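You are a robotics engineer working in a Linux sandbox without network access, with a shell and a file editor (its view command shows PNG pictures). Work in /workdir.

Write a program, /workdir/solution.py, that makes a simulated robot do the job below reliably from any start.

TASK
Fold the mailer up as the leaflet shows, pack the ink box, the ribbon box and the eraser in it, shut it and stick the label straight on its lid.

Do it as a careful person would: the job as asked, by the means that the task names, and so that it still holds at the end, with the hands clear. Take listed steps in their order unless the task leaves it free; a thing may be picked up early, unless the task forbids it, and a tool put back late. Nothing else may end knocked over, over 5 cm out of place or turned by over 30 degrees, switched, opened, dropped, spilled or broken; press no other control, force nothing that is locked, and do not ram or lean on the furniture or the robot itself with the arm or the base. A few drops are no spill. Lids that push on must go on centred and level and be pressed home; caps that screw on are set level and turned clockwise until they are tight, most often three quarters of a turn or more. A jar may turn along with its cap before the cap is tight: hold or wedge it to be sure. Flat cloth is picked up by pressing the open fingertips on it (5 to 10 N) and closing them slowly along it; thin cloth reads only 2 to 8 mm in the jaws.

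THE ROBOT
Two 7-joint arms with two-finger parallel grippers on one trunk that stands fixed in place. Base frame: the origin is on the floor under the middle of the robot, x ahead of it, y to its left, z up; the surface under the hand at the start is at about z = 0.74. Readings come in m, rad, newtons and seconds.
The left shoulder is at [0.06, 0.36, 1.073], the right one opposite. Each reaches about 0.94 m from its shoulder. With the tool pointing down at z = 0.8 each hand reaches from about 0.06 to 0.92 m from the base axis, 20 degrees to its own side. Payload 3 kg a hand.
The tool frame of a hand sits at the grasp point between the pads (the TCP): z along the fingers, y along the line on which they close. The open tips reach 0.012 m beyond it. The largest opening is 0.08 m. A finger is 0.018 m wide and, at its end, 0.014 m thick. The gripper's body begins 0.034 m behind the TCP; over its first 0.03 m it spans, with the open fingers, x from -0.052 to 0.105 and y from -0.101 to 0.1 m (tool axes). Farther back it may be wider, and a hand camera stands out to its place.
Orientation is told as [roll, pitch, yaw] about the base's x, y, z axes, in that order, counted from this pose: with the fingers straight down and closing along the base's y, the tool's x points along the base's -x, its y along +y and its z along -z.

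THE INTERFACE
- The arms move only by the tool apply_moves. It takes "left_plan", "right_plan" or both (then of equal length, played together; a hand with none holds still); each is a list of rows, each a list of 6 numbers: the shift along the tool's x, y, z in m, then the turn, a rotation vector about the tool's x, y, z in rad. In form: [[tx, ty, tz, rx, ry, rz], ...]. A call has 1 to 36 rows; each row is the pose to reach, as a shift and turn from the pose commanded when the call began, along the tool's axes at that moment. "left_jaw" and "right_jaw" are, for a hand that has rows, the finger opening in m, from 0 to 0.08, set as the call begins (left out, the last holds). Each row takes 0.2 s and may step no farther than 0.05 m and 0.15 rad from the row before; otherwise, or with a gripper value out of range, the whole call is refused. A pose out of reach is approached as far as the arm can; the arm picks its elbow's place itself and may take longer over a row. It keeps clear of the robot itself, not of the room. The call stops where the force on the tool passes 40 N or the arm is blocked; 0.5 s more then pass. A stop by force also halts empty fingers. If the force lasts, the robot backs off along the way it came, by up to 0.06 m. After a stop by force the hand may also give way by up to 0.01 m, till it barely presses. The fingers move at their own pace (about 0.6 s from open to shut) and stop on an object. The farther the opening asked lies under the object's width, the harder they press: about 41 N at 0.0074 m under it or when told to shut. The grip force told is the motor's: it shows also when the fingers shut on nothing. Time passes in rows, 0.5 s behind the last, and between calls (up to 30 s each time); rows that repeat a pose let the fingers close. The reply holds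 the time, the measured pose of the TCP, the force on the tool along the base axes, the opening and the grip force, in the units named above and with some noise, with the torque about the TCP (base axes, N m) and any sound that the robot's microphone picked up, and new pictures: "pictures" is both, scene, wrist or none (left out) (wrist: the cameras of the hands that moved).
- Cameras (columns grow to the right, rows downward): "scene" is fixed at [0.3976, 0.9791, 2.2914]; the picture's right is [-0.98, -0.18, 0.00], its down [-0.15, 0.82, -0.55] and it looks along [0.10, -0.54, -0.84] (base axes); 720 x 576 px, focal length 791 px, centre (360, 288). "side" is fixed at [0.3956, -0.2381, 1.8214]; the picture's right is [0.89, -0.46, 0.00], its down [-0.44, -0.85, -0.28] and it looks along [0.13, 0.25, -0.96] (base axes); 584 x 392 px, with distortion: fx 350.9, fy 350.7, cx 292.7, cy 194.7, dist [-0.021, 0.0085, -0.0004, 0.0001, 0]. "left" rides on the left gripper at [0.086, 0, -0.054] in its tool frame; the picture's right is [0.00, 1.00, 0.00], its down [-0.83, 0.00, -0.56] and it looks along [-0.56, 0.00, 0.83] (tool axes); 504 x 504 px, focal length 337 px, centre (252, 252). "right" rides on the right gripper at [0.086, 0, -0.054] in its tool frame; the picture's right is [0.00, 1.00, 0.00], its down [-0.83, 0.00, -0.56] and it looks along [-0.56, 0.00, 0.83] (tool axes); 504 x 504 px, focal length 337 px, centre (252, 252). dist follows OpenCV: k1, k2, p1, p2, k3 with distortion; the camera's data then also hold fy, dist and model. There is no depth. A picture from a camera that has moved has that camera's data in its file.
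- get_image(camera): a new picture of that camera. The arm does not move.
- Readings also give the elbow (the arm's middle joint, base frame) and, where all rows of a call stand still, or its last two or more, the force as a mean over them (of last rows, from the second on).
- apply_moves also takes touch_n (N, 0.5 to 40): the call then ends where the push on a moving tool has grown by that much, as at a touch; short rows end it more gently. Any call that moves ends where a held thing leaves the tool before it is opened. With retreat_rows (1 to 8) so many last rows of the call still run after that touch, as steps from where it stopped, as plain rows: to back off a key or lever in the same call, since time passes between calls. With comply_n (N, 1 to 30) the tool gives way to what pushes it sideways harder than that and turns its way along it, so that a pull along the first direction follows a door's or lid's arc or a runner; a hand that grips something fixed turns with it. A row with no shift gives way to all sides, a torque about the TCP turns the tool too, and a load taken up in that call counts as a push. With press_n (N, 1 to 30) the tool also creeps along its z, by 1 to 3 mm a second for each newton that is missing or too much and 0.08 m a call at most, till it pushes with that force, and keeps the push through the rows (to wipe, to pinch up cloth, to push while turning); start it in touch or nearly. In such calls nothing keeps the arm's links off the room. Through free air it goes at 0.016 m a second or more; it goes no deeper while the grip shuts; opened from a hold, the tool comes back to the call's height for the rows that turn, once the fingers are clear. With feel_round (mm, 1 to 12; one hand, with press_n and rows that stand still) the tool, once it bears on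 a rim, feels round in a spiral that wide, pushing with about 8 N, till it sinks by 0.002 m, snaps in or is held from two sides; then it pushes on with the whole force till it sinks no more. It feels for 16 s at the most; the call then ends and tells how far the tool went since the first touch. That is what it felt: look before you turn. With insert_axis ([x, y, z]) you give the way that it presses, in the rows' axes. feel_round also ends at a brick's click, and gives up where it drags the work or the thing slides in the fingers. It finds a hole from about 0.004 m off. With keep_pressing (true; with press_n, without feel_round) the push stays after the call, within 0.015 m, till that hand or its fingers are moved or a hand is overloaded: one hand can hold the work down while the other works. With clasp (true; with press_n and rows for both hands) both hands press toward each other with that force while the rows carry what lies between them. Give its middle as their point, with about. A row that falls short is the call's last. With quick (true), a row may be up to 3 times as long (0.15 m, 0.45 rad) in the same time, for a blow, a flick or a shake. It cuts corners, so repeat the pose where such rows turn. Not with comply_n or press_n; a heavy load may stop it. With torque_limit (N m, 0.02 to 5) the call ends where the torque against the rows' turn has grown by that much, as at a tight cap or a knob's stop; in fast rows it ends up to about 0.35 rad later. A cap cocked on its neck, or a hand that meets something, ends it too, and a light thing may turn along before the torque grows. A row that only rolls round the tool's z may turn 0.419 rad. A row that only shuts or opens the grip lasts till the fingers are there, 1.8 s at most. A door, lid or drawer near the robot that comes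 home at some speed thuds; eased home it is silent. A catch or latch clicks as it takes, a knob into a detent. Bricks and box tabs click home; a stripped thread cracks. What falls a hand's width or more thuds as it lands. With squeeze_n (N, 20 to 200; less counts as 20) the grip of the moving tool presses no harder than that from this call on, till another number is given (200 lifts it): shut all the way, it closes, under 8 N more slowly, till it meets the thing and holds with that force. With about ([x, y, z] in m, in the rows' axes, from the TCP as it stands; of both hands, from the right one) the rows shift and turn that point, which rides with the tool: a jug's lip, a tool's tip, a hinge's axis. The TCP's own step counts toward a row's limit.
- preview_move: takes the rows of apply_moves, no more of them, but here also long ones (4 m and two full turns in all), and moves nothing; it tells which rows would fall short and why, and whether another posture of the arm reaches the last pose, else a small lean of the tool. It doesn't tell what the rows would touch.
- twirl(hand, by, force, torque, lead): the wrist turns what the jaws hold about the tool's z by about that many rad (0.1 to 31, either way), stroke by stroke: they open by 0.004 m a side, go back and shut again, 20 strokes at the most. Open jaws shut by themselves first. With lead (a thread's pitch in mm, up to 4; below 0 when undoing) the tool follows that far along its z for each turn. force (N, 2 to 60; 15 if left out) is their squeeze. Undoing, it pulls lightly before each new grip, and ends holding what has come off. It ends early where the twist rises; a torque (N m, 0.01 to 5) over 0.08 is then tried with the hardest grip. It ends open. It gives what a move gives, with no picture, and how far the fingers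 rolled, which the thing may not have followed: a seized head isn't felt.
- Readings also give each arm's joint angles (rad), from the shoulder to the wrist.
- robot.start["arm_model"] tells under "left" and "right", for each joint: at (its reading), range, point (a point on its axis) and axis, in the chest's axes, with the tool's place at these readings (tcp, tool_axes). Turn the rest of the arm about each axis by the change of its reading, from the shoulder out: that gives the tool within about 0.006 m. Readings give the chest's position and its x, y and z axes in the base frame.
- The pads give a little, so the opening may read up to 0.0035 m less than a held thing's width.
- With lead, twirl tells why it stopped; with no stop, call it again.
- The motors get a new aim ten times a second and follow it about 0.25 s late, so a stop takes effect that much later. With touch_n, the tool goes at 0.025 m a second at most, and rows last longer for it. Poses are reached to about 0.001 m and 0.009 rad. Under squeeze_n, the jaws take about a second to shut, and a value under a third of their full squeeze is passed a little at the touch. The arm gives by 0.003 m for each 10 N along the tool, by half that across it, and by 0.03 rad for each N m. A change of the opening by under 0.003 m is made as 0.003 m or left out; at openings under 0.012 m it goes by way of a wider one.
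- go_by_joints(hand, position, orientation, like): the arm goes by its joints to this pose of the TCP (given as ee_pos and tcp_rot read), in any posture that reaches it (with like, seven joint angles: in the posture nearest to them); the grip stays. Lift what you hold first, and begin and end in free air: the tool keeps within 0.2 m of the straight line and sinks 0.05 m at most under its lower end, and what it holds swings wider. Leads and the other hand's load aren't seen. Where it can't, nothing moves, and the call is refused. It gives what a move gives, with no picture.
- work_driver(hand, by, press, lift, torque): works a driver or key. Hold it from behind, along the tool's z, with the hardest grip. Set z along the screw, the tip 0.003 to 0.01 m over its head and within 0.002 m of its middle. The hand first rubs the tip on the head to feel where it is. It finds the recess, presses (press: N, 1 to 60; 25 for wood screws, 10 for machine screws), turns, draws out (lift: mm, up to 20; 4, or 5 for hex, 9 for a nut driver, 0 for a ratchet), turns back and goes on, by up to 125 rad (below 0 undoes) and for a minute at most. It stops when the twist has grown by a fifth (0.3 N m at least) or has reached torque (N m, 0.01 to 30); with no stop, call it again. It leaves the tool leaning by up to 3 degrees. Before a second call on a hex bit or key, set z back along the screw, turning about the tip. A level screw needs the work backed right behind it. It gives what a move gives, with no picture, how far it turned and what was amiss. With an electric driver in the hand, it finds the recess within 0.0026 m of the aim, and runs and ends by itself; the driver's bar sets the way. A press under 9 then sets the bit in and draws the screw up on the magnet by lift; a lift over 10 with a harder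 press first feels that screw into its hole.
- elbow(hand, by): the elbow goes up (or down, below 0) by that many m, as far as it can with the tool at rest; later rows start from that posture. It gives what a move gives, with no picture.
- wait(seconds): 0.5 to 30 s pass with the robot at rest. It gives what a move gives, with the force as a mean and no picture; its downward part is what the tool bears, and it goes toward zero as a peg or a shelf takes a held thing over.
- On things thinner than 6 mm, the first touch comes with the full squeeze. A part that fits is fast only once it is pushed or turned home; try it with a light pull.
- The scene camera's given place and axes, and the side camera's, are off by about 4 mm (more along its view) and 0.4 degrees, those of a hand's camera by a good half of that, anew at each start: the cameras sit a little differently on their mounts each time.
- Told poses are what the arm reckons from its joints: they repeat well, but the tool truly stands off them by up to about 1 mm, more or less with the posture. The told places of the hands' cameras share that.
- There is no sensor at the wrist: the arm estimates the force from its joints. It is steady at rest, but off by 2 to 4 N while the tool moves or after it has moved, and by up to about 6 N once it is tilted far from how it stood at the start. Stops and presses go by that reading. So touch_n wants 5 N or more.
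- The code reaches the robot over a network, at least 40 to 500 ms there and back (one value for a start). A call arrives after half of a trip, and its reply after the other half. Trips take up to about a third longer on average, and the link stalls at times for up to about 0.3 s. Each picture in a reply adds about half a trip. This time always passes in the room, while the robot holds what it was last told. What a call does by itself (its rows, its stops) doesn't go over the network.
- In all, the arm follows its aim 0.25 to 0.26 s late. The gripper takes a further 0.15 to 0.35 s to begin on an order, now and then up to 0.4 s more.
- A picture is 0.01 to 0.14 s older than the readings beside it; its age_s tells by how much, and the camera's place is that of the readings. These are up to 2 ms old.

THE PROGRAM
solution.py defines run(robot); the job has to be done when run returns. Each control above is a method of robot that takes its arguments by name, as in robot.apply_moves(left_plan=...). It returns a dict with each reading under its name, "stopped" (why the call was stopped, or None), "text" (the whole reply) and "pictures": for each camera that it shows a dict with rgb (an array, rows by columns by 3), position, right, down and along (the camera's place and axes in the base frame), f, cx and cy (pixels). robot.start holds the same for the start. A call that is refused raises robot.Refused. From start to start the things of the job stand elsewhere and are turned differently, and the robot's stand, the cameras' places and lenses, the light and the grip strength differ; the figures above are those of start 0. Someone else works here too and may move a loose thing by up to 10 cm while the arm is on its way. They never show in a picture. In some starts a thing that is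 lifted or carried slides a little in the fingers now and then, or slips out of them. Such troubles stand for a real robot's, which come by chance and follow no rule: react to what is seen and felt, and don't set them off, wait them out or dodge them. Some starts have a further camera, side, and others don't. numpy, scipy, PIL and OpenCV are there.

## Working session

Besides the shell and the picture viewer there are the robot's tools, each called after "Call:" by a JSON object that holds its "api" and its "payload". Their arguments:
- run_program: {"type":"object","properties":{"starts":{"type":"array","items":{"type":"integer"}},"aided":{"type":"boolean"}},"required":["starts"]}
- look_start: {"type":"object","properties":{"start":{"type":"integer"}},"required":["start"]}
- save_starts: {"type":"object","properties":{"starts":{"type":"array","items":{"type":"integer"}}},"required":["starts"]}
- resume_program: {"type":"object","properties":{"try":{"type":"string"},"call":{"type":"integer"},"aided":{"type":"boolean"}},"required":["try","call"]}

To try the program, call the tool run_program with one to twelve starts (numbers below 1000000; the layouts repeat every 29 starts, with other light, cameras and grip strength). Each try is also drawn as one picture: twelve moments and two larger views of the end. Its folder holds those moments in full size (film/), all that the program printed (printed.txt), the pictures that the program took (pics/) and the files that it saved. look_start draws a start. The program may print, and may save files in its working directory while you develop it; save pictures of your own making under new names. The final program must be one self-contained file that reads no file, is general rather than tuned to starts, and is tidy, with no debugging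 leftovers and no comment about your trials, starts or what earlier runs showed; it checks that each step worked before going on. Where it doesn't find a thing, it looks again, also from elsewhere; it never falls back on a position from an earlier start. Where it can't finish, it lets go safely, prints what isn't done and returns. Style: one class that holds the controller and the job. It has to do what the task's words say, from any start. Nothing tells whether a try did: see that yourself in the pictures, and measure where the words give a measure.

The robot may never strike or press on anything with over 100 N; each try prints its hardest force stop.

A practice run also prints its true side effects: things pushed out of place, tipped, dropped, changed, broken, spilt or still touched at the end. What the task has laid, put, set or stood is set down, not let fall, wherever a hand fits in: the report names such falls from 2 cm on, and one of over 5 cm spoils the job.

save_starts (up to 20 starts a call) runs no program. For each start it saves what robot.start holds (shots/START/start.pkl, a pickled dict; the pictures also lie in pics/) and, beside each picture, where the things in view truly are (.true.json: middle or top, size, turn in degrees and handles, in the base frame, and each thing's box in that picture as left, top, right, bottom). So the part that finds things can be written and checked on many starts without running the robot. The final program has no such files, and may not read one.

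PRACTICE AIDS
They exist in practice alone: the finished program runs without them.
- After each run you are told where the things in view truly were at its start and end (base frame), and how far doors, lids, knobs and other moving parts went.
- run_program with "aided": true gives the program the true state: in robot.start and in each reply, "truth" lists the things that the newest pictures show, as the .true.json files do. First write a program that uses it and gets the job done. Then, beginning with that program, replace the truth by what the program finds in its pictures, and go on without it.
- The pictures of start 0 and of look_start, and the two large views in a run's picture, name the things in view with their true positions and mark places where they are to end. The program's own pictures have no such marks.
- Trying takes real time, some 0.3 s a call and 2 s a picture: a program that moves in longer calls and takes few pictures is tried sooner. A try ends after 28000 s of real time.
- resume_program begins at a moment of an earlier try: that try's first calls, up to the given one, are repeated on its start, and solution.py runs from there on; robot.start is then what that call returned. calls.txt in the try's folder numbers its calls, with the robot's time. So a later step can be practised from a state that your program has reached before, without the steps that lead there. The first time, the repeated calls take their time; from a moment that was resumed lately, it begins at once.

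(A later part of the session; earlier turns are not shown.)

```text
start 6: the program ran to its end; ended at 1155 s after 569 calls; force stops 0; side effects: none; picture: runs/108_start6/film.png
truly, at the start (base frame, m): mailer middle [0.475, -0.048, 0.741], turned -80.0 degrees; ink box middle [0.675, 0.277, 0.749], turned 176.0 degrees; mailer inside top [0.479, -0.047, 0.743], turned -80.0 degrees; ribbon box middle [0.636, 0.173, 0.748], turned -150.0 degrees; eraser middle [0.39, -0.411, 0.748], turned -149.0 degrees; label middle [0.484, -0.345, 0.799], turned -122.0 degrees; mailer left back ear middle [0.532, 0.077, 0.741], turned to 0.0 degrees (shut 90.0, open 0.0); label feeder middle [0.515, -0.365, 0.775], turned -122.0 degrees; mailer left wall top middle [0.447, 0.104, 0.741], turned to -0.0 degrees (shut 90.0, open 0.0); mailer left outer wall middle [0.453, 0.072, 0.741], turned to -0.0 degrees (shut 90.0, open 0.0); mailer left inner wall middle [0.442, 0.134, 0.741], turned to -0.0 degrees (shut 90.0, open 0.0); mailer left lid wing middle [0.613, 0.082, 0.741], turned to 0.0 degrees (shut 90.0, open 0.0); mailer left front ear middle [0.378, 0.049, 0.741], turned to -0.0 degrees (shut 90.0, open 0.0); mailer right inner wall middle [0.509, -0.229, 0.741], turned to -0.0 degrees (shut 90.0, open 0.0); mailer back wall middle [0.554, -0.033, 0.741], turned to -0.0 degrees (shut 90.0, open 0.0); mailer right wall top middle [0.503, -0.199, 0.741], turned to -0.0 degrees (shut 90.0, open 0.0)
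truly, at the end (base frame, m): mailer middle [0.497, 0.142, 0.741], turned -86.0 degrees; ink box middle [0.494, 0.181, 0.752], turned -176.0 degrees; mailer inside top [0.501, 0.142, 0.743], turned -86.0 degrees; ribbon box middle [0.501, 0.1, 0.751], turned 4.0 degrees; eraser middle [0.501, 0.142, 0.751], turned -176.0 degrees; label middle [0.5, 0.12, 0.798], turned -86.0 degrees; label feeder middle [0.515, -0.365, 0.775], turned -122.0 degrees; mailer left wall top middle [0.49, 0.232, 0.799], turned to 88.0 degrees (shut 90.0, open 0.0); mailer left outer wall middle [0.49, 0.235, 0.77], turned to 89.5 degrees (shut 90.0, open 0.0); mailer left back ear middle [0.519, 0.234, 0.768], turned to 89.4 degrees (shut 90.0, open 0.0); mailer left inner wall middle [0.491, 0.228, 0.771], turned to 91.2 degrees (shut 90.0, open 0.0); mailer left front ear middle [0.461, 0.23, 0.769], turned to 89.4 degrees (shut 90.0, open 0.0); mailer left lid wing middle [0.492, 0.219, 0.776], turned to 103.2 degrees (shut 90.0, open 0.0)
truly, parts that move: mailer left back ear turns from 90 (shut) to 0 (open) degrees: 0 at the start, -1.4 to 152.4 on the way, 89.4 at the end; mailer left wall top turns from 90 (shut) to 0 (open) degrees: -0 at the start, -1.6 to 89.8 on the way, 88 at the end; mailer left outer wall turns from 90 (shut) to 0 (open) degrees: -0 at the start, -0 to 90.5 on the way, 89.5 at the end; mailer left inner wall turns from 90 (shut) to 0 (open) degrees: -0 at the start, -0 to 154.5 on the way, 91.2 at the end; mailer left lid wing turns from 90 (shut) to 0 (open) degrees: 0 at the start, 0 to 172 on the way, 103.2 at the end; mailer left front ear turns from 90 (shut) to 0 (open) degrees: -0 at the start, -36.1 to 146.7 on the way, 89.4 at the end; mailer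 right inner wall turns from 90 (shut) to 0 (open) degrees: -0 at the start, -0.1 to 154.5 on the way, 90.7 at the end; mailer back wall turns from 90 (shut) to 0 (open) degrees: -0 at the start, -0 to 91.3 on the way, 91.2 at the end
trouble: the ribbon box was not caught
done

start 7: the program ran to its end; ended at 1279 s after 559 calls; force stops 1, the hardest at 40 N; side effects: none; picture: runs/108_start7/film.png
truly, at the start (base frame, m): mailer middle [0.363, 0.064, 0.741], turned -100.0 degrees; ink box middle [0.329, 0.321, 0.749], turned 30.0 degrees; mailer inside top [0.366, 0.064, 0.743], turned -100.0 degrees; ribbon box middle [0.566, 0.289, 0.748], turned -138.0 degrees; eraser middle [0.325, -0.27, 0.748], turned 105.0 degrees; label middle [0.449, -0.319, 0.799], turned -118.0 degrees; mailer left lid wing middle [0.537, 0.138, 0.741], turned to 0.0 degrees (shut 90.0, open 0.0); mailer left back ear middle [0.46, 0.161, 0.741], turned to 0.0 degrees (shut 90.0, open 0.0); mailer left inner wall middle [0.395, 0.246, 0.741], turned to -0.0 degrees (shut 90.0, open 0.0); mailer left wall top middle [0.389, 0.216, 0.741], turned to -0.0 degrees (shut 90.0, open 0.0); leaflet middle [0.835, -0.104, 0.873], turned -77.0 degrees; mailer left outer wall middle [0.384, 0.185, 0.741], turned to -0.0 degrees (shut 90.0, open 0.0); mailer lid middle [0.519, 0.037, 0.741], turned to -0.0 degrees (shut 90.0, open 0.0); mailer back wall middle [0.441, 0.05, 0.741], turned to -0.0 degrees (shut 90.0, open 0.0); mailer tuck flap middle [0.592, 0.024, 0.741], turned to -0.0 degrees (shut 90.0, open 0.0); mailer left front ear middle [0.305, 0.189, 0.741], turned to -0.0 degrees (shut 90.0, open 0.0)
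truly, at the end (base frame, m): mailer middle [0.394, 0.035, 0.741], turned -86.0 degrees; ink box middle [0.392, 0.077, 0.752], turned 2.0 degrees; mailer inside top [0.398, 0.035, 0.743], turned -86.0 degrees; ribbon box middle [0.396, -0.007, 0.751], turned -176.0 degrees; eraser middle [0.393, 0.033, 0.751], turned 3.0 degrees; label middle [0.395, 0.013, 0.798], turned -86.0 degrees; label feeder middle [0.482, -0.337, 0.775], turned -118.0 degrees; mailer left wall top middle [0.387, 0.125, 0.799], turned to 87.5 degrees (shut 90.0, open 0.0); mailer left back ear middle [0.416, 0.127, 0.768], turned to 89.4 degrees (shut 90.0, open 0.0); mailer left outer wall middle [0.387, 0.128, 0.77], turned to 89.5 degrees (shut 90.0, open 0.0); mailer left inner wall middle [0.388, 0.121, 0.771], turned to 91.7 degrees (shut 90.0, open 0.0); mailer left lid wing middle [0.389, 0.112, 0.776], turned to 103.2 degrees (shut 90.0, open 0.0); mailer right wall top middle [0.4, -0.055, 0.799], turned to 86.7 degrees (shut 90.0, open 0.0); mailer left front ear middle [0.358, 0.123, 0.769], turned to 89.4 degrees (shut 90.0, open 0.0); mailer right outer wall middle [0.4, -0.058, 0.77], turned to 89.5 degrees (shut 90.0, open 0.0); mailer right back ear middle [0.428, -0.053, 0.768], turned to 89.4 degrees (shut 90.0, open 0.0)
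truly, parts that move: mailer left lid wing turns from 90 (shut) to 0 (open) degrees: 0 at the start, 0 to 172 on the way, 103.2 at the end; mailer left back ear turns from 90 (shut) to 0 (open) degrees: 0 at the start, 0 to 146.3 on the way, 89.4 at the end; mailer left inner wall turns from 90 (shut) to 0 (open) degrees: -0 at the start, -0 to 154.5 on the way, 91.7 at the end; mailer left wall top turns from 90 (shut) to 0 (open) degrees: -0 at the start, -1.6 to 90.4 on the way, 87.5 at the end; mailer left outer wall turns from 90 (shut) to 0 (open) degrees: -0 at the start, -0 to 90.5 on the way, 89.5 at the end; mailer lid turns from 90 (shut) to 0 (open) degrees: -0 at the start, -58.2 to 91.5 on the way, 91.5 at the end; mailer back wall turns from 90 (shut) to 0 (open) degrees: -0 at the start, -0 to 91.3 on the way, 91.2 at the end; mailer tuck flap turns from 90 (shut) to 0 (open) degrees: -0 at the start, -2.5 to 113.1 on the way, 88 at the end
done

start 9: the program ran to its end; ended at 1177 s after 564 calls; force stops 0; side effects: none; picture: runs/108_start9/film.png
truly, at the start (base frame, m): mailer middle [0.421, 0.105, 0.741], turned -119.0 degrees; ink box middle [0.37, 0.336, 0.749], turned -69.0 degrees; mailer inside top [0.424, 0.103, 0.743], turned -119.0 degrees; ribbon box middle [0.674, 0.222, 0.748], turned 102.0 degrees; eraser middle [0.395, -0.314, 0.748], turned -136.0 degrees; label middle [0.545, -0.303, 0.799], turned -92.0 degrees; mailer left inner wall middle [0.511, 0.266, 0.741], turned to -0.0 degrees (shut 90.0, open 0.0); mailer left wall top middle [0.496, 0.239, 0.741], turned to -0.0 degrees (shut 90.0, open 0.0); mailer left back ear middle [0.544, 0.165, 0.741], turned to 0.0 degrees (shut 90.0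, open 0.0); mailer left outer wall middle [0.48, 0.212, 0.741], turned to -0.0 degrees (shut 90.0, open 0.0); mailer left lid wing middle [0.609, 0.117, 0.741], turned to 0.0 degrees (shut 90.0, open 0.0); mailer left front ear middle [0.407, 0.242, 0.741], turned to -0.0 degrees (shut 90.0, open 0.0); label feeder middle [0.583, -0.304, 0.775], turned -92.0 degrees; mailer back wall middle [0.491, 0.066, 0.741], turned to -0.0 degrees (shut 90.0, open 0.0); mailer lid middle [0.559, 0.028, 0.741], turned to -0.0 degrees (shut 90.0, open 0.0); mailer front wall middle [0.351, 0.144, 0.741], turned to 0.0 degrees (shut 90.0, open 0.0)
truly, at the end (base frame, m): mailer middle [0.487, 0.07, 0.741], turned -88.0 degrees; ink box middle [0.487, 0.112, 0.752], turned 3.0 degrees; mailer inside top [0.491, 0.07, 0.743], turned -88.0 degrees; ribbon box middle [0.487, 0.028, 0.751], turned -177.0 degrees; eraser middle [0.489, 0.069, 0.751], turned -178.0 degrees; label middle [0.489, 0.048, 0.798], turned -85.0 degrees; label feeder middle [0.583, -0.304, 0.775], turned -92.0 degrees; mailer left wall top middle [0.483, 0.16, 0.799], turned to 87.3 degrees (shut 90.0, open 0.0); mailer left outer wall middle [0.483, 0.164, 0.77], turned to 89.5 degrees (shut 90.0, open 0.0); mailer left back ear middle [0.512, 0.162, 0.768], turned to 89.4 degrees (shut 90.0, open 0.0); mailer left inner wall middle [0.483, 0.157, 0.771], turned to 91.9 degrees (shut 90.0, open 0.0); mailer left front ear middle [0.454, 0.159, 0.769], turned to 89.4 degrees (shut 90.0, open 0.0); mailer left lid wing middle [0.485, 0.148, 0.776], turned to 103.3 degrees (shut 90.0, open 0.0); mailer right wall top middle [0.491, -0.02, 0.799], turned to 87.3 degrees (shut 90.0, open 0.0)
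truly, parts that move: mailer left inner wall turns from 90 (shut) to 0 (open) degrees: -0 at the start, -0 to 154.4 on the way, 91.9 at the end; mailer left wall top turns from 90 (shut) to 0 (open) degrees: -0 at the start, -0.5 to 89.5 on the way, 87.3 at the end; mailer left back ear turns from 90 (shut) to 0 (open) degrees: 0 at the start, -0.5 to 146.5 on the way, 89.4 at the end; mailer left outer wall turns from 90 (shut) to 0 (open) degrees: -0 at the start, -0 to 90.5 on the way, 89.5 at the end; mailer left lid wing turns from 90 (shut) to 0 (open) degrees: 0 at the start, 0 to 172 on the way, 103.3 at the end; mailer left front ear turns from 90 (shut) to 0 (open) degrees: -0 at the start, -40.5 to 146.8 on the way, 89.4 at the end; mailer back wall turns from 90 (shut) to 0 (open) degrees: -0 at the start, -0 to 91.2 on the way, 91.2 at the end; mailer lid turns from 90 (shut) to 0 (open) degrees: -0 at the start, -57.6 to 91.5 on the way, 91.5 at the end
trouble: the eraser was not caught
done

start 10: the program ran to its end; ended at 1387 s after 622 calls; force stops 0; side effects: none; picture: runs/108_start10/film.png
truly, at the start (base frame, m): mailer middle [0.545, 0.076, 0.741], turned 171.0 degrees; ink box middle [0.402, 0.272, 0.749], turned -20.0 degrees; mailer inside top [0.544, 0.072, 0.743], turned 171.0 degrees; ribbon box middle [0.539, 0.277, 0.748], turned -94.0 degrees; eraser middle [0.421, -0.369, 0.748], turned 63.0 degrees; label middle [0.693, -0.199, 0.799], turned -120.0 degrees; mailer tuck flap middle [0.507, -0.154, 0.741], turned to -0.0 degrees (shut 90.0, open 0.0); mailer right front ear middle [0.447, 0.172, 0.741], turned to -0.0 degrees (shut 90.0, open 0.0); mailer front wall middle [0.558, 0.155, 0.741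], turned to 0.0 degrees (shut 90.0, open 0.0); mailer lid middle [0.519, -0.081, 0.741], turned to -0.0 degrees (shut 90.0, open 0.0); mailer left lid wing middle [0.62, -0.098, 0.741], turned to 0.0 degrees (shut 90.0, open 0.0); mailer right lid wing middle [0.418, -0.064, 0.741], turned to 0.0 degrees (shut 90.0, open 0.0); label feeder middle [0.726, -0.218, 0.775], turned -120.0 degrees; mailer right outer wall middle [0.424, 0.096, 0.741], turned to -0.0 degrees (shut 90.0, open 0.0); mailer left front ear middle [0.668, 0.135, 0.741], turned to -0.0 degrees (shut 90.0, open 0.0); mailer right wall top middle [0.393, 0.101, 0.741], turned to -0.0 degrees (shut 90.0, open 0.0)
truly, at the end (base frame, m): mailer middle [0.513, 0.093, 0.741], turned -82.0 degrees; ink box middle [0.512, 0.132, 0.752], turned 10.0 degrees; mailer inside top [0.517, 0.093, 0.743], turned -82.0 degrees; ribbon box middle [0.52, 0.045, 0.751], turned 8.0 degrees; label middle [0.519, 0.07, 0.798], turned -81.0 degrees; mailer left wall top middle [0.501, 0.182, 0.799], turned to 87.6 degrees (shut 90.0, open 0.0); mailer left outer wall middle [0.5, 0.185, 0.77], turned to 89.5 degrees (shut 90.0, open 0.0); mailer left back ear middle [0.529, 0.186, 0.768], turned to 89.4 degrees (shut 90.0, open 0.0); mailer left inner wall middle [0.501, 0.178, 0.771], turned to 91.7 degrees (shut 90.0, open 0.0); mailer left front ear middle [0.472, 0.178, 0.769], turned to 89.4 degrees (shut 90.0, open 0.0); mailer left lid wing middle [0.504, 0.169, 0.776], turned to 103.2 degrees (shut 90.0, open 0.0); label feeder middle [0.726, -0.218, 0.775], turned -120.0 degrees
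truly, parts that move: mailer tuck flap turns from 90 (shut) to 0 (open) degrees: -0 at the start, -2.5 to 112.7 on the way, 88.1 at the end; mailer right front ear turns from 90 (shut) to 0 (open) degrees: -0 at the start, -33.4 to 144.6 on the way, 89.4 at the end; mailer front wall turns from 90 (shut) to 0 (open) degrees: 0 at the start, 0 to 150.8 on the way, 89.3 at the end; mailer lid turns from 90 (shut) to 0 (open) degrees: -0 at the start, -57.7 to 91.5 on the way, 91.5 at the end; mailer left lid wing turns from 90 (shut) to 0 (open) degrees: 0 at the start, 0 to 172 on the way, 103.2 at the end; mailer right lid wing turns from 90 (shut) to 0 (open) degrees: 0 at the start, 0 to 172 on the way, 96.7 at the end; mailer right outer wall turns from 90 (shut) to 0 (open) degrees: -0 at the start, -0 to 90.5 on the way, 89.5 at the end; mailer left front ear turns from 90 (shut) to 0 (open) degrees: -0 at the start, -33.4 to 151.5 on the way, 89.4 at the end
done

start 11: the program ran to its end; ended at 1281 s after 595 calls; force stops 0; side effects: none; picture: runs/108_start11/film.png
truly, at the start (base frame, m): mailer middle [0.528, -0.016, 0.741], turned 81.0 degrees; ink box middle [0.431, 0.269, 0.749], turned -32.0 degrees; mailer inside top [0.524, -0.015, 0.743], turned 81.0 degrees; ribbon box middle [0.548, 0.263, 0.748], turned -162.0 degrees; eraser middle [0.477, -0.301, 0.748], turned -165.0 degrees; label middle [0.698, -0.284, 0.799], turned -116.0 degrees; mailer right back ear middle [0.469, 0.108, 0.741], turned to 0.0 degrees (shut 90.0, open 0.0); mailer right inner wall middle [0.558, 0.166, 0.741], turned to -0.0 degrees (shut 90.0, open 0.0); mailer right wall top middle [0.553, 0.136, 0.741], turned to -0.0 degrees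 (shut 90.0, open 0.0); mailer right outer wall middle [0.548, 0.104, 0.741], turned to -0.0 degrees (shut 90.0, open 0.0); mailer right lid wing middle [0.388, 0.111, 0.741], turned to 0.0 degrees (shut 90.0, open 0.0); mailer left inner wall middle [0.498, -0.198, 0.741], turned to -0.0 degrees (shut 90.0, open 0.0); mailer right front ear middle [0.624, 0.082, 0.741], turned to -0.0 degrees (shut 90.0, open 0.0); mailer back wall middle [0.449, -0.003, 0.741], turned to -0.0 degrees (shut 90.0, open 0.0); mailer left wall top middle [0.503, -0.168, 0.741], turned to -0.0 degrees (shut 90.0, open 0.0); label feeder middle [0.732, -0.301, 0.775], turned -116.0 degrees
truly, at the end (base frame, m): mailer middle [0.5, 0.032, 0.741], turned -89.0 degrees; ink box middle [0.503, 0.071, 0.752], turned 2.0 degrees; mailer inside top [0.504, 0.032, 0.743], turned -89.0 degrees; ribbon box middle [0.501, -0.012, 0.751], turned -179.0 degrees; eraser middle [0.505, 0.026, 0.751], turned -179.0 degrees; label middle [0.5, 0.012, 0.798], turned -89.0 degrees; mailer left wall top middle [0.499, 0.122, 0.799], turned to 86.6 degrees (shut 90.0, open 0.0); label feeder middle [0.732, -0.301, 0.775], turned -116.0 degrees; mailer left outer wall middle [0.499, 0.126, 0.77], turned to 89.5 degrees (shut 90.0, open 0.0); mailer left inner wall middle [0.499, 0.119, 0.771], turned to 92.7 degrees (shut 90.0, open 0.0); mailer left back ear middle [0.528, 0.123, 0.768], turned to 89.4 degrees (shut 90.0, open 0.0); mailer left lid wing middle [0.5, 0.109, 0.776], turned to 103.2 degrees (shut 90.0, open 0.0); mailer right wall top middle [0.501, -0.058, 0.799], turned to 87.0 degrees (shut 90.0, open 0.0); mailer right outer wall middle [0.502, -0.061, 0.77], turned to 89.5 degrees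 (shut 90.0, open 0.0); mailer right front ear middle [0.472, -0.058, 0.769], turned to 89.4 degrees (shut 90.0, open 0.0); mailer right inner wall middle [0.501, -0.054, 0.771], turned to 92.3 degrees (shut 90.0, open 0.0)
truly, parts that move: mailer right back ear turns from 90 (shut) to 0 (open) degrees: 0 at the start, -1.4 to 146.4 on the way, 89.4 at the end; mailer right inner wall turns from 90 (shut) to 0 (open) degrees: -0 at the start, -0.1 to 154.4 on the way, 92.3 at the end; mailer right wall top turns from 90 (shut) to 0 (open) degrees: -0 at the start, -0.6 to 90 on the way, 87 at the end; mailer right outer wall turns from 90 (shut) to 0 (open) degrees: -0 at the start, -0.1 to 90.5 on the way, 89.5 at the end; mailer right lid wing turns from 90 (shut) to 0 (open) degrees: 0 at the start, -0.6 to 168.6 on the way, 88.9 at the end; mailer left inner wall turns from 90 (shut) to 0 (open) degrees: -0 at the start, -0 to 154.6 on the way, 92.7 at the end; mailer right front ear turns from 90 (shut) to 0 (open) degrees: -0 at the start, -30.4 to 146.6 on the way, 89.4 at the end; mailer back wall turns from 90 (shut) to 0 (open) degrees: -0 at the start, -0 to 91.2 on the way, 91.2 at the end
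trouble: the eraser was not caught
done

start 12: the program ran to its end; ended at 1278 s after 611 calls; force stops 1, the hardest at 40 N; side effects: none; picture: runs/108_start12/film.png
truly, at the start (base frame, m): mailer middle [0.553, 0.06, 0.741], turned 76.0 degrees; ink box middle [0.443, 0.409, 0.749], turned 161.0 degrees; mailer inside top [0.549, 0.061, 0.743], turned 76.0 degrees; ribbon box middle [0.489, 0.311, 0.748], turned -142.0 degrees; eraser middle [0.404, -0.229, 0.748], turned -19.0 degrees; label middle [0.5, -0.293, 0.799], turned -63.0 degrees; label feeder middle [0.533, -0.276, 0.775], turned -63.0 degrees; mailer left front ear middle [0.602, -0.068, 0.741], turned to -0.0 degrees (shut 90.0, open 0.0); mailer right lid wing middle [0.423, 0.198, 0.741], turned to 0.0 degrees (shut 90.0, open 0.0); mailer right back ear middle [0.504, 0.188, 0.741], turned to 0.0 degrees (shut 90.0, open 0.0); mailer left inner wall middle [0.508, -0.119, 0.741], turned to -0.0 degrees (shut 90.0, open 0.0); mailer left wall top middle [0.516, -0.089, 0.741], turned to -0.0 degrees (shut 90.0, open 0.0); mailer left outer wall middle [0.523, -0.058, 0.741], turned to -0.0 degrees (shut 90.0, open 0.0); mailer right wall top middle [0.59, 0.209, 0.741], turned to -0.0 degrees (shut 90.0, open 0.0); mailer right outer wall middle [0.582, 0.178, 0.741], turned to -0.0 degrees (shut 90.0, open 0.0); mailer right inner wall middle [0.597, 0.239, 0.741], turned to -0.0 degrees (shut 90.0, open 0.0)
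truly, at the end (base frame, m): mailer middle [0.483, 0.102, 0.741], turned -82.0 degrees; ink box middle [0.48, 0.142, 0.752], turned -172.0 degrees; mailer inside top [0.487, 0.102, 0.743], turned -82.0 degrees; ribbon box middle [0.488, 0.06, 0.751], turned -173.0 degrees; eraser middle [0.486, 0.098, 0.751], turned 9.0 degrees; label middle [0.486, 0.081, 0.798], turned -82.0 degrees; label feeder middle [0.533, -0.276, 0.775], turned -63.0 degrees; mailer left wall top middle [0.471, 0.191, 0.799], turned to 87.6 degrees (shut 90.0, open 0.0); mailer left outer wall middle [0.47, 0.194, 0.77], turned to 89.5 degrees (shut 90.0, open 0.0); mailer left back ear middle [0.499, 0.195, 0.768], turned to 89.4 degrees (shut 90.0, open 0.0); mailer left inner wall middle [0.471, 0.187, 0.771], turned to 91.6 degrees (shut 90.0, open 0.0); mailer left lid wing middle [0.473, 0.178, 0.776], turned to 103.2 degrees (shut 90.0, open 0.0); mailer left front ear middle [0.442, 0.187, 0.769], turned to 89.4 degrees (shut 90.0, open 0.0)
truly, parts that move: mailer left front ear turns from 90 (shut) to 0 (open) degrees: -0 at the start, -35.4 to 143.4 on the way, 89.4 at the end; mailer right lid wing turns from 90 (shut) to 0 (open) degrees: 0 at the start, -0.3 to 172 on the way, 93 at the end; mailer right back ear turns from 90 (shut) to 0 (open) degrees: 0 at the start, 0 to 145 on the way, 89.4 at the end; mailer left inner wall turns from 90 (shut) to 0 (open) degrees: -0 at the start, -0 to 154.4 on the way, 91.6 at the end; mailer left wall top turns from 90 (shut) to 0 (open) degrees: -0 at the start, -0.4 to 89.9 on the way, 87.6 at the end; mailer left outer wall turns from 90 (shut) to 0 (open) degrees: -0 at the start, -0 to 90.5 on the way, 89.5 at the end; mailer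 right wall top turns from 90 (shut) to 0 (open) degrees: -0 at the start, -1.5 to 90 on the way, 87 at the end; mailer right outer wall turns from 90 (shut) to 0 (open) degrees: -0 at the start, -0 to 90.5 on the way, 89.5 at the end
trouble: the eraser has slipped out
done

start 13: the program ran to its end; ended at 1161 s after 552 calls; force stops 0; side effects: none; picture: runs/108_start13/film.png
truly, at the start (base frame, m): mailer middle [0.443, 0.005, 0.741], turned -114.0 degrees; ink box middle [0.408, 0.339, 0.749], turned -128.0 degrees; mailer inside top [0.447, 0.003, 0.743], turned -114.0 degrees; ribbon box middle [0.634, 0.24, 0.748], turned 126.0 degrees; eraser middle [0.56, -0.211, 0.748], turned 24.0 degrees; label middle [0.553, -0.317, 0.799], turned -121.0 degrees; label feeder middle [0.585, -0.336, 0.775], turned -121.0 degrees; mailer left inner wall middle [0.518, 0.174, 0.741], turned to -0.0 degrees (shut 90.0, open 0.0); mailer left wall top middle [0.506, 0.145, 0.741], turned to -0.0 degrees (shut 90.0, open 0.0); mailer right lid wing middle [0.547, -0.154, 0.741], turned to 0.0 degrees (shut 90.0, open 0.0); mailer left outer wall middle [0.493, 0.116, 0.741], turned to -0.0 degrees (shut 90.0, open 0.0); mailer left back ear middle [0.561, 0.076, 0.741], turned to 0.0 degrees (shut 90.0, open 0.0); mailer left front ear middle [0.417, 0.14, 0.741], turned to -0.0 degrees (shut 90.0, open 0.0); mailer right back ear middle [0.469, -0.13, 0.741], turned to 0.0 degrees (shut 90.0, open 0.0); mailer tuck flap middle [0.656, -0.09, 0.741], turned to -0.0 degrees (shut 90.0, open 0.0); mailer left lid wing middle [0.63, 0.034, 0.741], turned to 0.0 degrees (shut 90.0, open 0.0)
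truly, at the end (base frame, m): mailer middle [0.457, 0.043, 0.741], turned -86.0 degrees; ink box middle [0.456, 0.084, 0.752], turned -176.0 degrees; mailer inside top [0.461, 0.044, 0.743], turned -86.0 degrees; ribbon box middle [0.459, 0.001, 0.751], turned -177.0 degrees; eraser middle [0.456, 0.04, 0.751], turned 4.0 degrees; label middle [0.46, 0.021, 0.798], turned -87.0 degrees; label feeder middle [0.585, -0.336, 0.775], turned -121.0 degrees; mailer left wall top middle [0.451, 0.133, 0.799], turned to 87.5 degrees (shut 90.0, open 0.0); mailer left outer wall middle [0.451, 0.137, 0.77], turned to 89.5 degrees (shut 90.0, open 0.0); mailer left back ear middle [0.48, 0.135, 0.768], turned to 89.4 degrees (shut 90.0, open 0.0); mailer left inner wall middle [0.452, 0.13, 0.771], turned to 91.7 degrees (shut 90.0, open 0.0); mailer left lid wing middle [0.453, 0.121, 0.776], turned to 103.2 degrees (shut 90.0, open 0.0); mailer left front ear middle [0.422, 0.131, 0.769], turned to 89.4 degrees (shut 90.0, open 0.0); mailer right wall top middle [0.463, -0.047, 0.799], turned to 86.9 degrees (shut 90.0, open 0.0); mailer right outer wall middle [0.463, -0.05, 0.77], turned to 89.5 degrees (shut 90.0, open 0.0); mailer right inner wall middle [0.462, -0.043, 0.771], turned to 92.4 degrees (shut 90.0, open 0.0)
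truly, parts that move: mailer left inner wall turns from 90 (shut) to 0 (open) degrees: -0 at the start, -0 to 154.6 on the way, 91.7 at the end; mailer left wall top turns from 90 (shut) to 0 (open) degrees: -0 at the start, -1.5 to 89.8 on the way, 87.5 at the end; mailer right lid wing turns from 90 (shut) to 0 (open) degrees: 0 at the start, 0 to 172 on the way, 90.4 at the end; mailer left outer wall turns from 90 (shut) to 0 (open) degrees: -0 at the start, -0 to 90.5 on the way, 89.5 at the end; mailer left back ear turns from 90 (shut) to 0 (open) degrees: 0 at the start, -1.3 to 148.2 on the way, 89.4 at the end; mailer left front ear turns from 90 (shut) to 0 (open) degrees: -0 at the start, -33 to 147.8 on the way, 89.4 at the end; mailer right back ear turns from 90 (shut) to 0 (open) degrees: 0 at the start, -1.8 to 149.5 on the way, 89.4 at the end; mailer tuck flap turns from 90 (shut) to 0 (open) degrees: -0 at the start, -2.6 to 113.8 on the way, 88 at the end
done

start 15: the program ran to its end; ended at 1277 s after 624 calls; force stops 1, the hardest at 40 N; side effects: none; picture: runs/108_start15/film.png
truly, at the start (base frame, m): mailer middle [0.635, -0.078, 0.741], turned -13.0 degrees; ink box middle [0.465, 0.262, 0.749], turned 158.0 degrees; mailer inside top [0.636, -0.074, 0.743], turned -13.0 degrees; ribbon box middle [0.469, 0.087, 0.748], turned -119.0 degrees; eraser middle [0.552, -0.285, 0.748], turned 77.0 degrees; label middle [0.681, -0.296, 0.799], turned -111.0 degrees; mailer left lid wing middle [0.57, 0.1, 0.741], turned to 0.0 degrees (shut 90.0, open 0.0); label feeder middle [0.716, -0.309, 0.775], turned -111.0 degrees; mailer left back ear middle [0.543, 0.024, 0.741], turned to 0.0 degrees (shut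 90.0, open 0.0); mailer tuck flap middle [0.687, 0.15, 0.741], turned to -0.0 degrees (shut 90.0, open 0.0); mailer lid middle [0.67, 0.077, 0.741], turned to -0.0 degrees (shut 90.0, open 0.0); mailer front wall middle [0.617, -0.155, 0.741], turned to 0.0 degrees (shut 90.0, open 0.0); mailer left wall top middle [0.485, -0.043, 0.741], turned to -0.0 degrees (shut 90.0, open 0.0); mailer back wall middle [0.653, 0.001, 0.741], turned to -0.0 degrees (shut 90.0, open 0.0); mailer left inner wall middle [0.455, -0.036, 0.741], turned to -0.0 degrees (shut 90.0, open 0.0); mailer right front ear middle [0.726, -0.179, 0.741], turned to -0.0 degrees (shut 90.0, open 0.0)
truly, at the end (base frame, m): mailer middle [0.495, 0.039, 0.741], turned -85.0 degrees; ink box middle [0.49, 0.079, 0.752], turned -174.0 degrees; mailer inside top [0.499, 0.039, 0.743], turned -85.0 degrees; ribbon box middle [0.495, -0.006, 0.751], turned 3.0 degrees; eraser middle [0.497, 0.033, 0.751], turned 5.0 degrees; label middle [0.497, 0.018, 0.798], turned -85.0 degrees; label feeder middle [0.716, -0.309, 0.775], turned -111.0 degrees; mailer left wall top middle [0.487, 0.129, 0.799], turned to 87.5 degrees (shut 90.0, open 0.0); mailer left outer wall middle [0.487, 0.132, 0.77], turned to 89.5 degrees (shut 90.0, open 0.0); mailer left back ear middle [0.515, 0.131, 0.768], turned to 89.4 degrees (shut 90.0, open 0.0); mailer left inner wall middle [0.487, 0.125, 0.771], turned to 91.8 degrees (shut 90.0, open 0.0); mailer left front ear middle [0.458, 0.126, 0.769], turned to 89.4 degrees (shut 90.0, open 0.0); mailer left lid wing middle [0.489, 0.116, 0.776], turned to 103.2 degrees (shut 90.0, open 0.0); mailer right wall top middle [0.502, -0.051, 0.799], turned to 87.8 degrees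 (shut 90.0, open 0.0); mailer right outer wall middle [0.503, -0.055, 0.77], turned to 89.5 degrees (shut 90.0, open 0.0); mailer right front ear middle [0.473, -0.054, 0.769], turned to 89.4 degrees (shut 90.0, open 0.0)
truly, parts that move: mailer left lid wing turns from 90 (shut) to 0 (open) degrees: 0 at the start, 0 to 172 on the way, 103.2 at the end; mailer left back ear turns from 90 (shut) to 0 (open) degrees: 0 at the start, -1.4 to 146.7 on the way, 89.4 at the end; mailer tuck flap turns from 90 (shut) to 0 (open) degrees: -0 at the start, -2.7 to 112.8 on the way, 88 at the end; mailer lid turns from 90 (shut) to 0 (open) degrees: -0 at the start, -57.9 to 91.5 on the way, 91.5 at the end; mailer front wall turns from 90 (shut) to 0 (open) degrees: 0 at the start, 0 to 153 on the way, 89.3 at the end; mailer left wall top turns from 90 (shut) to 0 (open) degrees: -0 at the start, -0.5 to 89.9 on the way, 87.5 at the end; mailer back wall turns from 90 (shut) to 0 (open) degrees: -0 at the start, -0 to 91.2 on the way, 91.2 at the end; mailer left inner wall turns from 90 (shut) to 0 (open) degrees: -0 at the start, -0 to 154.4 on the way, 91.8 at the end
trouble: the ink box has slipped out
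trouble: the eraser was not caught
done

start 22: the program ran to its end; ended at 1198 s after 576 calls; force stops 3, the hardest at 40 N; side effects: none; picture: runs/108_start22/film.png
truly, at the start (base frame, m): mailer middle [0.475, -0.057, 0.741], turned -82.0 degrees; ink box middle [0.33, 0.28, 0.749], turned 89.0 degrees; mailer inside top [0.479, -0.057, 0.743], turned -82.0 degrees; ribbon box middle [0.523, 0.218, 0.748], turned -14.0 degrees; eraser middle [0.287, -0.267, 0.748], turned -151.0 degrees; label middle [0.377, -0.411, 0.799], turned -88.0 degrees; mailer left lid wing middle [0.619, 0.066, 0.741], turned to 0.0 degrees (shut 90.0, open 0.0); mailer right inner wall middle [0.5, -0.24, 0.741], turned to -0.0 degrees (shut 90.0, open 0.0); mailer right wall top middle [0.496, -0.21, 0.741], turned to -0.0 degrees (shut 90.0, open 0.0); mailer right outer wall middle [0.492, -0.178, 0.741], turned to -0.0 degrees (shut 90.0, open 0.0); mailer right back ear middle [0.568, -0.158, 0.741], turned to 0.0 degrees (shut 90.0, open 0.0); mailer left back ear middle [0.538, 0.065, 0.741], turned to 0.0 degrees (shut 90.0, open 0.0); mailer right front ear middle [0.413, -0.179, 0.741], turned to -0.0 degrees (shut 90.0, open 0.0); label feeder middle [0.415, -0.41, 0.775], turned -88.0 degrees; mailer left inner wall middle [0.45, 0.126, 0.741], turned to -0.0 degrees (shut 90.0, open 0.0); mailer right lid wing middle [0.647, -0.137, 0.741], turned to 0.0 degrees (shut 90.0, open 0.0)
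truly, at the end (base frame, m): mailer middle [0.449, 0.045, 0.741], turned -85.0 degrees; ink box middle [0.449, 0.085, 0.752], turned -174.0 degrees; mailer inside top [0.453, 0.045, 0.743], turned -85.0 degrees; ribbon box middle [0.453, 0.0, 0.751], turned 6.0 degrees; eraser middle [0.452, 0.042, 0.751], turned -174.0 degrees; label middle [0.45, 0.026, 0.798], turned -84.0 degrees; label feeder middle [0.415, -0.41, 0.775], turned -88.0 degrees; mailer left wall top middle [0.441, 0.134, 0.799], turned to 87.7 degrees (shut 90.0, open 0.0); mailer left outer wall middle [0.441, 0.138, 0.77], turned to 89.5 degrees (shut 90.0, open 0.0); mailer left back ear middle [0.469, 0.137, 0.768], turned to 89.4 degrees (shut 90.0, open 0.0); mailer left inner wall middle [0.441, 0.131, 0.771], turned to 91.6 degrees (shut 90.0, open 0.0); mailer left lid wing middle [0.443, 0.122, 0.776], turned to 103.2 degrees (shut 90.0, open 0.0); mailer left front ear middle [0.412, 0.132, 0.769], turned to 89.4 degrees (shut 90.0, open 0.0); mailer right wall top middle [0.458, -0.045, 0.799], turned to 87.2 degrees (shut 90.0, open 0.0); mailer right outer wall middle [0.458, -0.049, 0.77], turned to 89.5 degrees (shut 90.0, open 0.0); mailer right front ear middle [0.429, -0.048, 0.769], turned to 89.4 degrees (shut 90.0, open 0.0)
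truly, parts that move: mailer left lid wing turns from 90 (shut) to 0 (open) degrees: 0 at the start, 0 to 172 on the way, 103.2 at the end; mailer right inner wall turns from 90 (shut) to 0 (open) degrees: -0 at the start, -0.1 to 154.6 on the way, 92.1 at the end; mailer right wall top turns from 90 (shut) to 0 (open) degrees: -0 at the start, -1.5 to 90.2 on the way, 87.2 at the end; mailer right outer wall turns from 90 (shut) to 0 (open) degrees: -0 at the start, -0.4 to 90.5 on the way, 89.5 at the end; mailer right back ear turns from 90 (shut) to 0 (open) degrees: 0 at the start, 0 to 145.8 on the way, 89.4 at the end; mailer left back ear turns from 90 (shut) to 0 (open) degrees: 0 at the start, -0.1 to 148.1 on the way, 89.4 at the end; mailer right front ear turns from 90 (shut) to 0 (open) degrees: -0 at the start, -34.4 to 148.4 on the way, 89.4 at the end; mailer left inner wall turns from 90 (shut) to 0 (open) degrees: -0 at the start, -0 to 154.5 on the way, 91.6 at the end
trouble: stopped in row 2 (right hand): the force on the tool passed its limit at 40 N (the readings are from after the stop); the commanded pose is now the measured one
done
```

```bash
cd /workdir; for r in 108_start2 108_start5; do echo == $r; cat runs/$r/marks.txt | cut -c1-160 | tail -12; grep -n "reach" runs/$r/log.txt | cut -c1-520 | head -8; done
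```

```text
== 108_start2
[149] 297s label spot 2.01  M(-1,-0,2 y-0 t0) 
[205] 421s inspect 0.97 front=66 |  M(1,0,2 y-0 t0) 
[205] 421s ok  M(1,0,2 y-0 t0) 
[248] 523s inspect 0.94 front=66 lid=18 tuck=1 back=53 |  M(1,0,2 y0 t0) lid=18 tuck=2
[248] 523s ok  M(1,0,2 y0 t0) lid=18 tuck=2
[272] 576s inspect 0.95 back=53 lid=18 tuck=1 Lfe=-16 Rfe=-16 front=88 |  M(0,-0,2 y-0 t0) Lfe=-15 lid=18 Rfe=-15 tuck=1
[272] 576s ok  M(0,-0,2 y-0 t0) Lfe=-15 lid=18 Rfe=-15 tuck=1
[291] 620s inspect 0.95 front=88 back=61 lid=15 tuck=1 Lfe=-16 Lbe=74 |  M(1,0,2 y0 t0) Lbe=70 Lfe=-15 lid=15 Rfe=-15 tuck=1
[311] 664s inspect 0.94 front=88 back=59 lid=15 tuck=2 Lfe=-15 Lbe=73 |  M(0,0,2 y0 t0) Lbe=70 Lfe=-15 lid=15 Rfe=-15 tuck=1
[331] 710s inspect 0.94 front=88 back=59 lid=15 tuck=1 Lfe=-16 Lbe=73 |  M(0,0,2 y0 t0) Lbe=70 Lfe=-15 lid=15 Rfe=-15 tuck=1
[351] 754s inspect 0.94 front=88 back=58 lid=15 tuck=1 Lfe=-16 Lbe=72 |  M(1,0,1 y0 t0) Lbe=70 Lfe=-15 lid=15 Rfe=-15 tuck=1
[351] 754s work()  M(1,0,1 y0 t0) Lbe=70 Lfe=-15 lid=15 Rfe=-15 tuck=1
282:[281] 599s attempt.fold_ears L(-47.1,30.7,20.1) F(-2,-1,-1) o49.9 q-0.3,0.7,0.1 M(0,-0,1 y-0 t0) back=64 front=87 Lbe=137 lid=15 Rfe=-15 | left hand out of reach, approached as far as the arm can: row 22 (row 22: the arm would meet the other arm; short by 0.005 m and 0.0 rad)
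302:[301] 643s attempt.fold_ears L(-50.9,27.2,20.8) F(-1,-2,-1) o50.0 q-0.3,0.7,0.1 M(1,0,2 y0 t0) back=60 front=87 Lbe=122 Lfe=-15 Rfe=-15 | left hand out of reach, approached as far as the arm can: row 21 (row 21: the arm would meet the other arm; short by 0.006 m and 0.0 rad)
322:[321] 688s attempt.fold_ears L(-52.3,27.3,20.5) F(-1,-1,-2) o50.0 q-0.3,0.8,0.1 M(0,0,2 y0 t0) back=60 front=87 Lbe=121 Lfe=-15 Rfe=-15 | left hand out of reach, approached as far as the arm can: row 21 (row 21: the arm would meet the other arm; short by 0.007 m and 0.0 rad)
342:[341] 733s attempt.fold_ears L(-52.3,26.4,19.9) F(-2,-0,-2) o50.0 q-0.3,0.7,0.1 M(0,0,2 y0 t0) back=60 front=87 Lbe=120 Lfe=-15 Rfe=-15 | left hand out of reach, approached as far as the arm can: row 21 (row 21: the arm would meet the other arm; short by 0.007 m and 0.0 rad)
== 108_start5
[10] 14s label spot 2.02  M(3,-2,1 y1 t0) 
[44] 73s label spot 2.03  M(3,-2,1 y1 t0) 
[67] 123s label spot 2.04  M(-1,-3,2 y1 t0) 
[123] 241s inspect 0.97 front=66 |  M(-1,-1,2 y-0 t0) 
[123] 241s ok  M(-1,-1,2 y-0 t0) 
[164] 339s inspect 0.93 front=66 lid=18 tuck=1 back=53 |  M(-0,-1,2 y0 t0) lid=18 tuck=2
[164] 339s ok  M(-0,-1,2 y0 t0) lid=18 tuck=2
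[183] 379s inspect 0.93 back=53 lid=18 tuck=1 Lfe=0 Rfe=0 front=66 |  M(0,-1,2 y1 t0) lid=18 tuck=1
[203] 420s inspect 0.94 back=54 lid=18 tuck=0 Lfe=-0 Rfe=0 front=66 |  M(-0,-1,2 y1 t0) lid=17 tuck=1
[223] 462s inspect 0.93 back=54 lid=17 tuck=1 Lfe=0 Rfe=0 front=66 |  M(-0,-1,2 y0 t0) lid=17 tuck=1
[244] 505s inspect 0.93 back=54 lid=17 tuck=1 Lfe=0 Rfe=0 front=66 |  M(0,-1,1 y0 t0) lid=17 tuck=1
[244] 505s work()  M(0,-1,1 y0 t0) lid=17 tuck=1
174:[173] 360s attempt.crease_front L(-29.7,-77.3,43.8) F(-2,-1,1) o0.0 q1.9,1.8,1.2 M(-0,-1,2 y0 t0) back=53 front=74 | left hand out of reach, approached as far as the arm can: row 13 (row 13: the arm would meet the other arm; short by 0.003 m and 0.0 rad)
194:[193] 401s attempt.crease_front L(-30.6,-77.1,43.0) F(-1,-2,1) o0.0 q1.9,1.8,1.2 M(0,-1,2 y1 t0) back=53 front=74 | left hand out of reach, approached as far as the arm can: row 13 (row 13: the arm would meet the other arm; short by 0.004 m and 0.0 rad)
214:[213] 443s attempt.crease_front L(-30.1,-66.7,45.8) F(-2,-4,2) o0.0 q1.9,1.9,1.5 M(-0,-1,2 y1 t0) back=54 front=85 | left hand out of reach, approached as far as the arm can: row 16 (row 16: the arm would meet the other arm; short by 0.004 m and 0.0 rad)
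234:[233] 484s attempt.crease_front L(-30.0,-75.9,44.1) F(-4,-2,-1) o0.0 q1.9,1.9,1.3 M(-0,-1,2 y0 t0) back=54 front=76 | left hand out of reach, approached as far as the arm can: row 14 (row 14: the arm would meet the other arm; short by 0.006 m and 0.0 rad)
```

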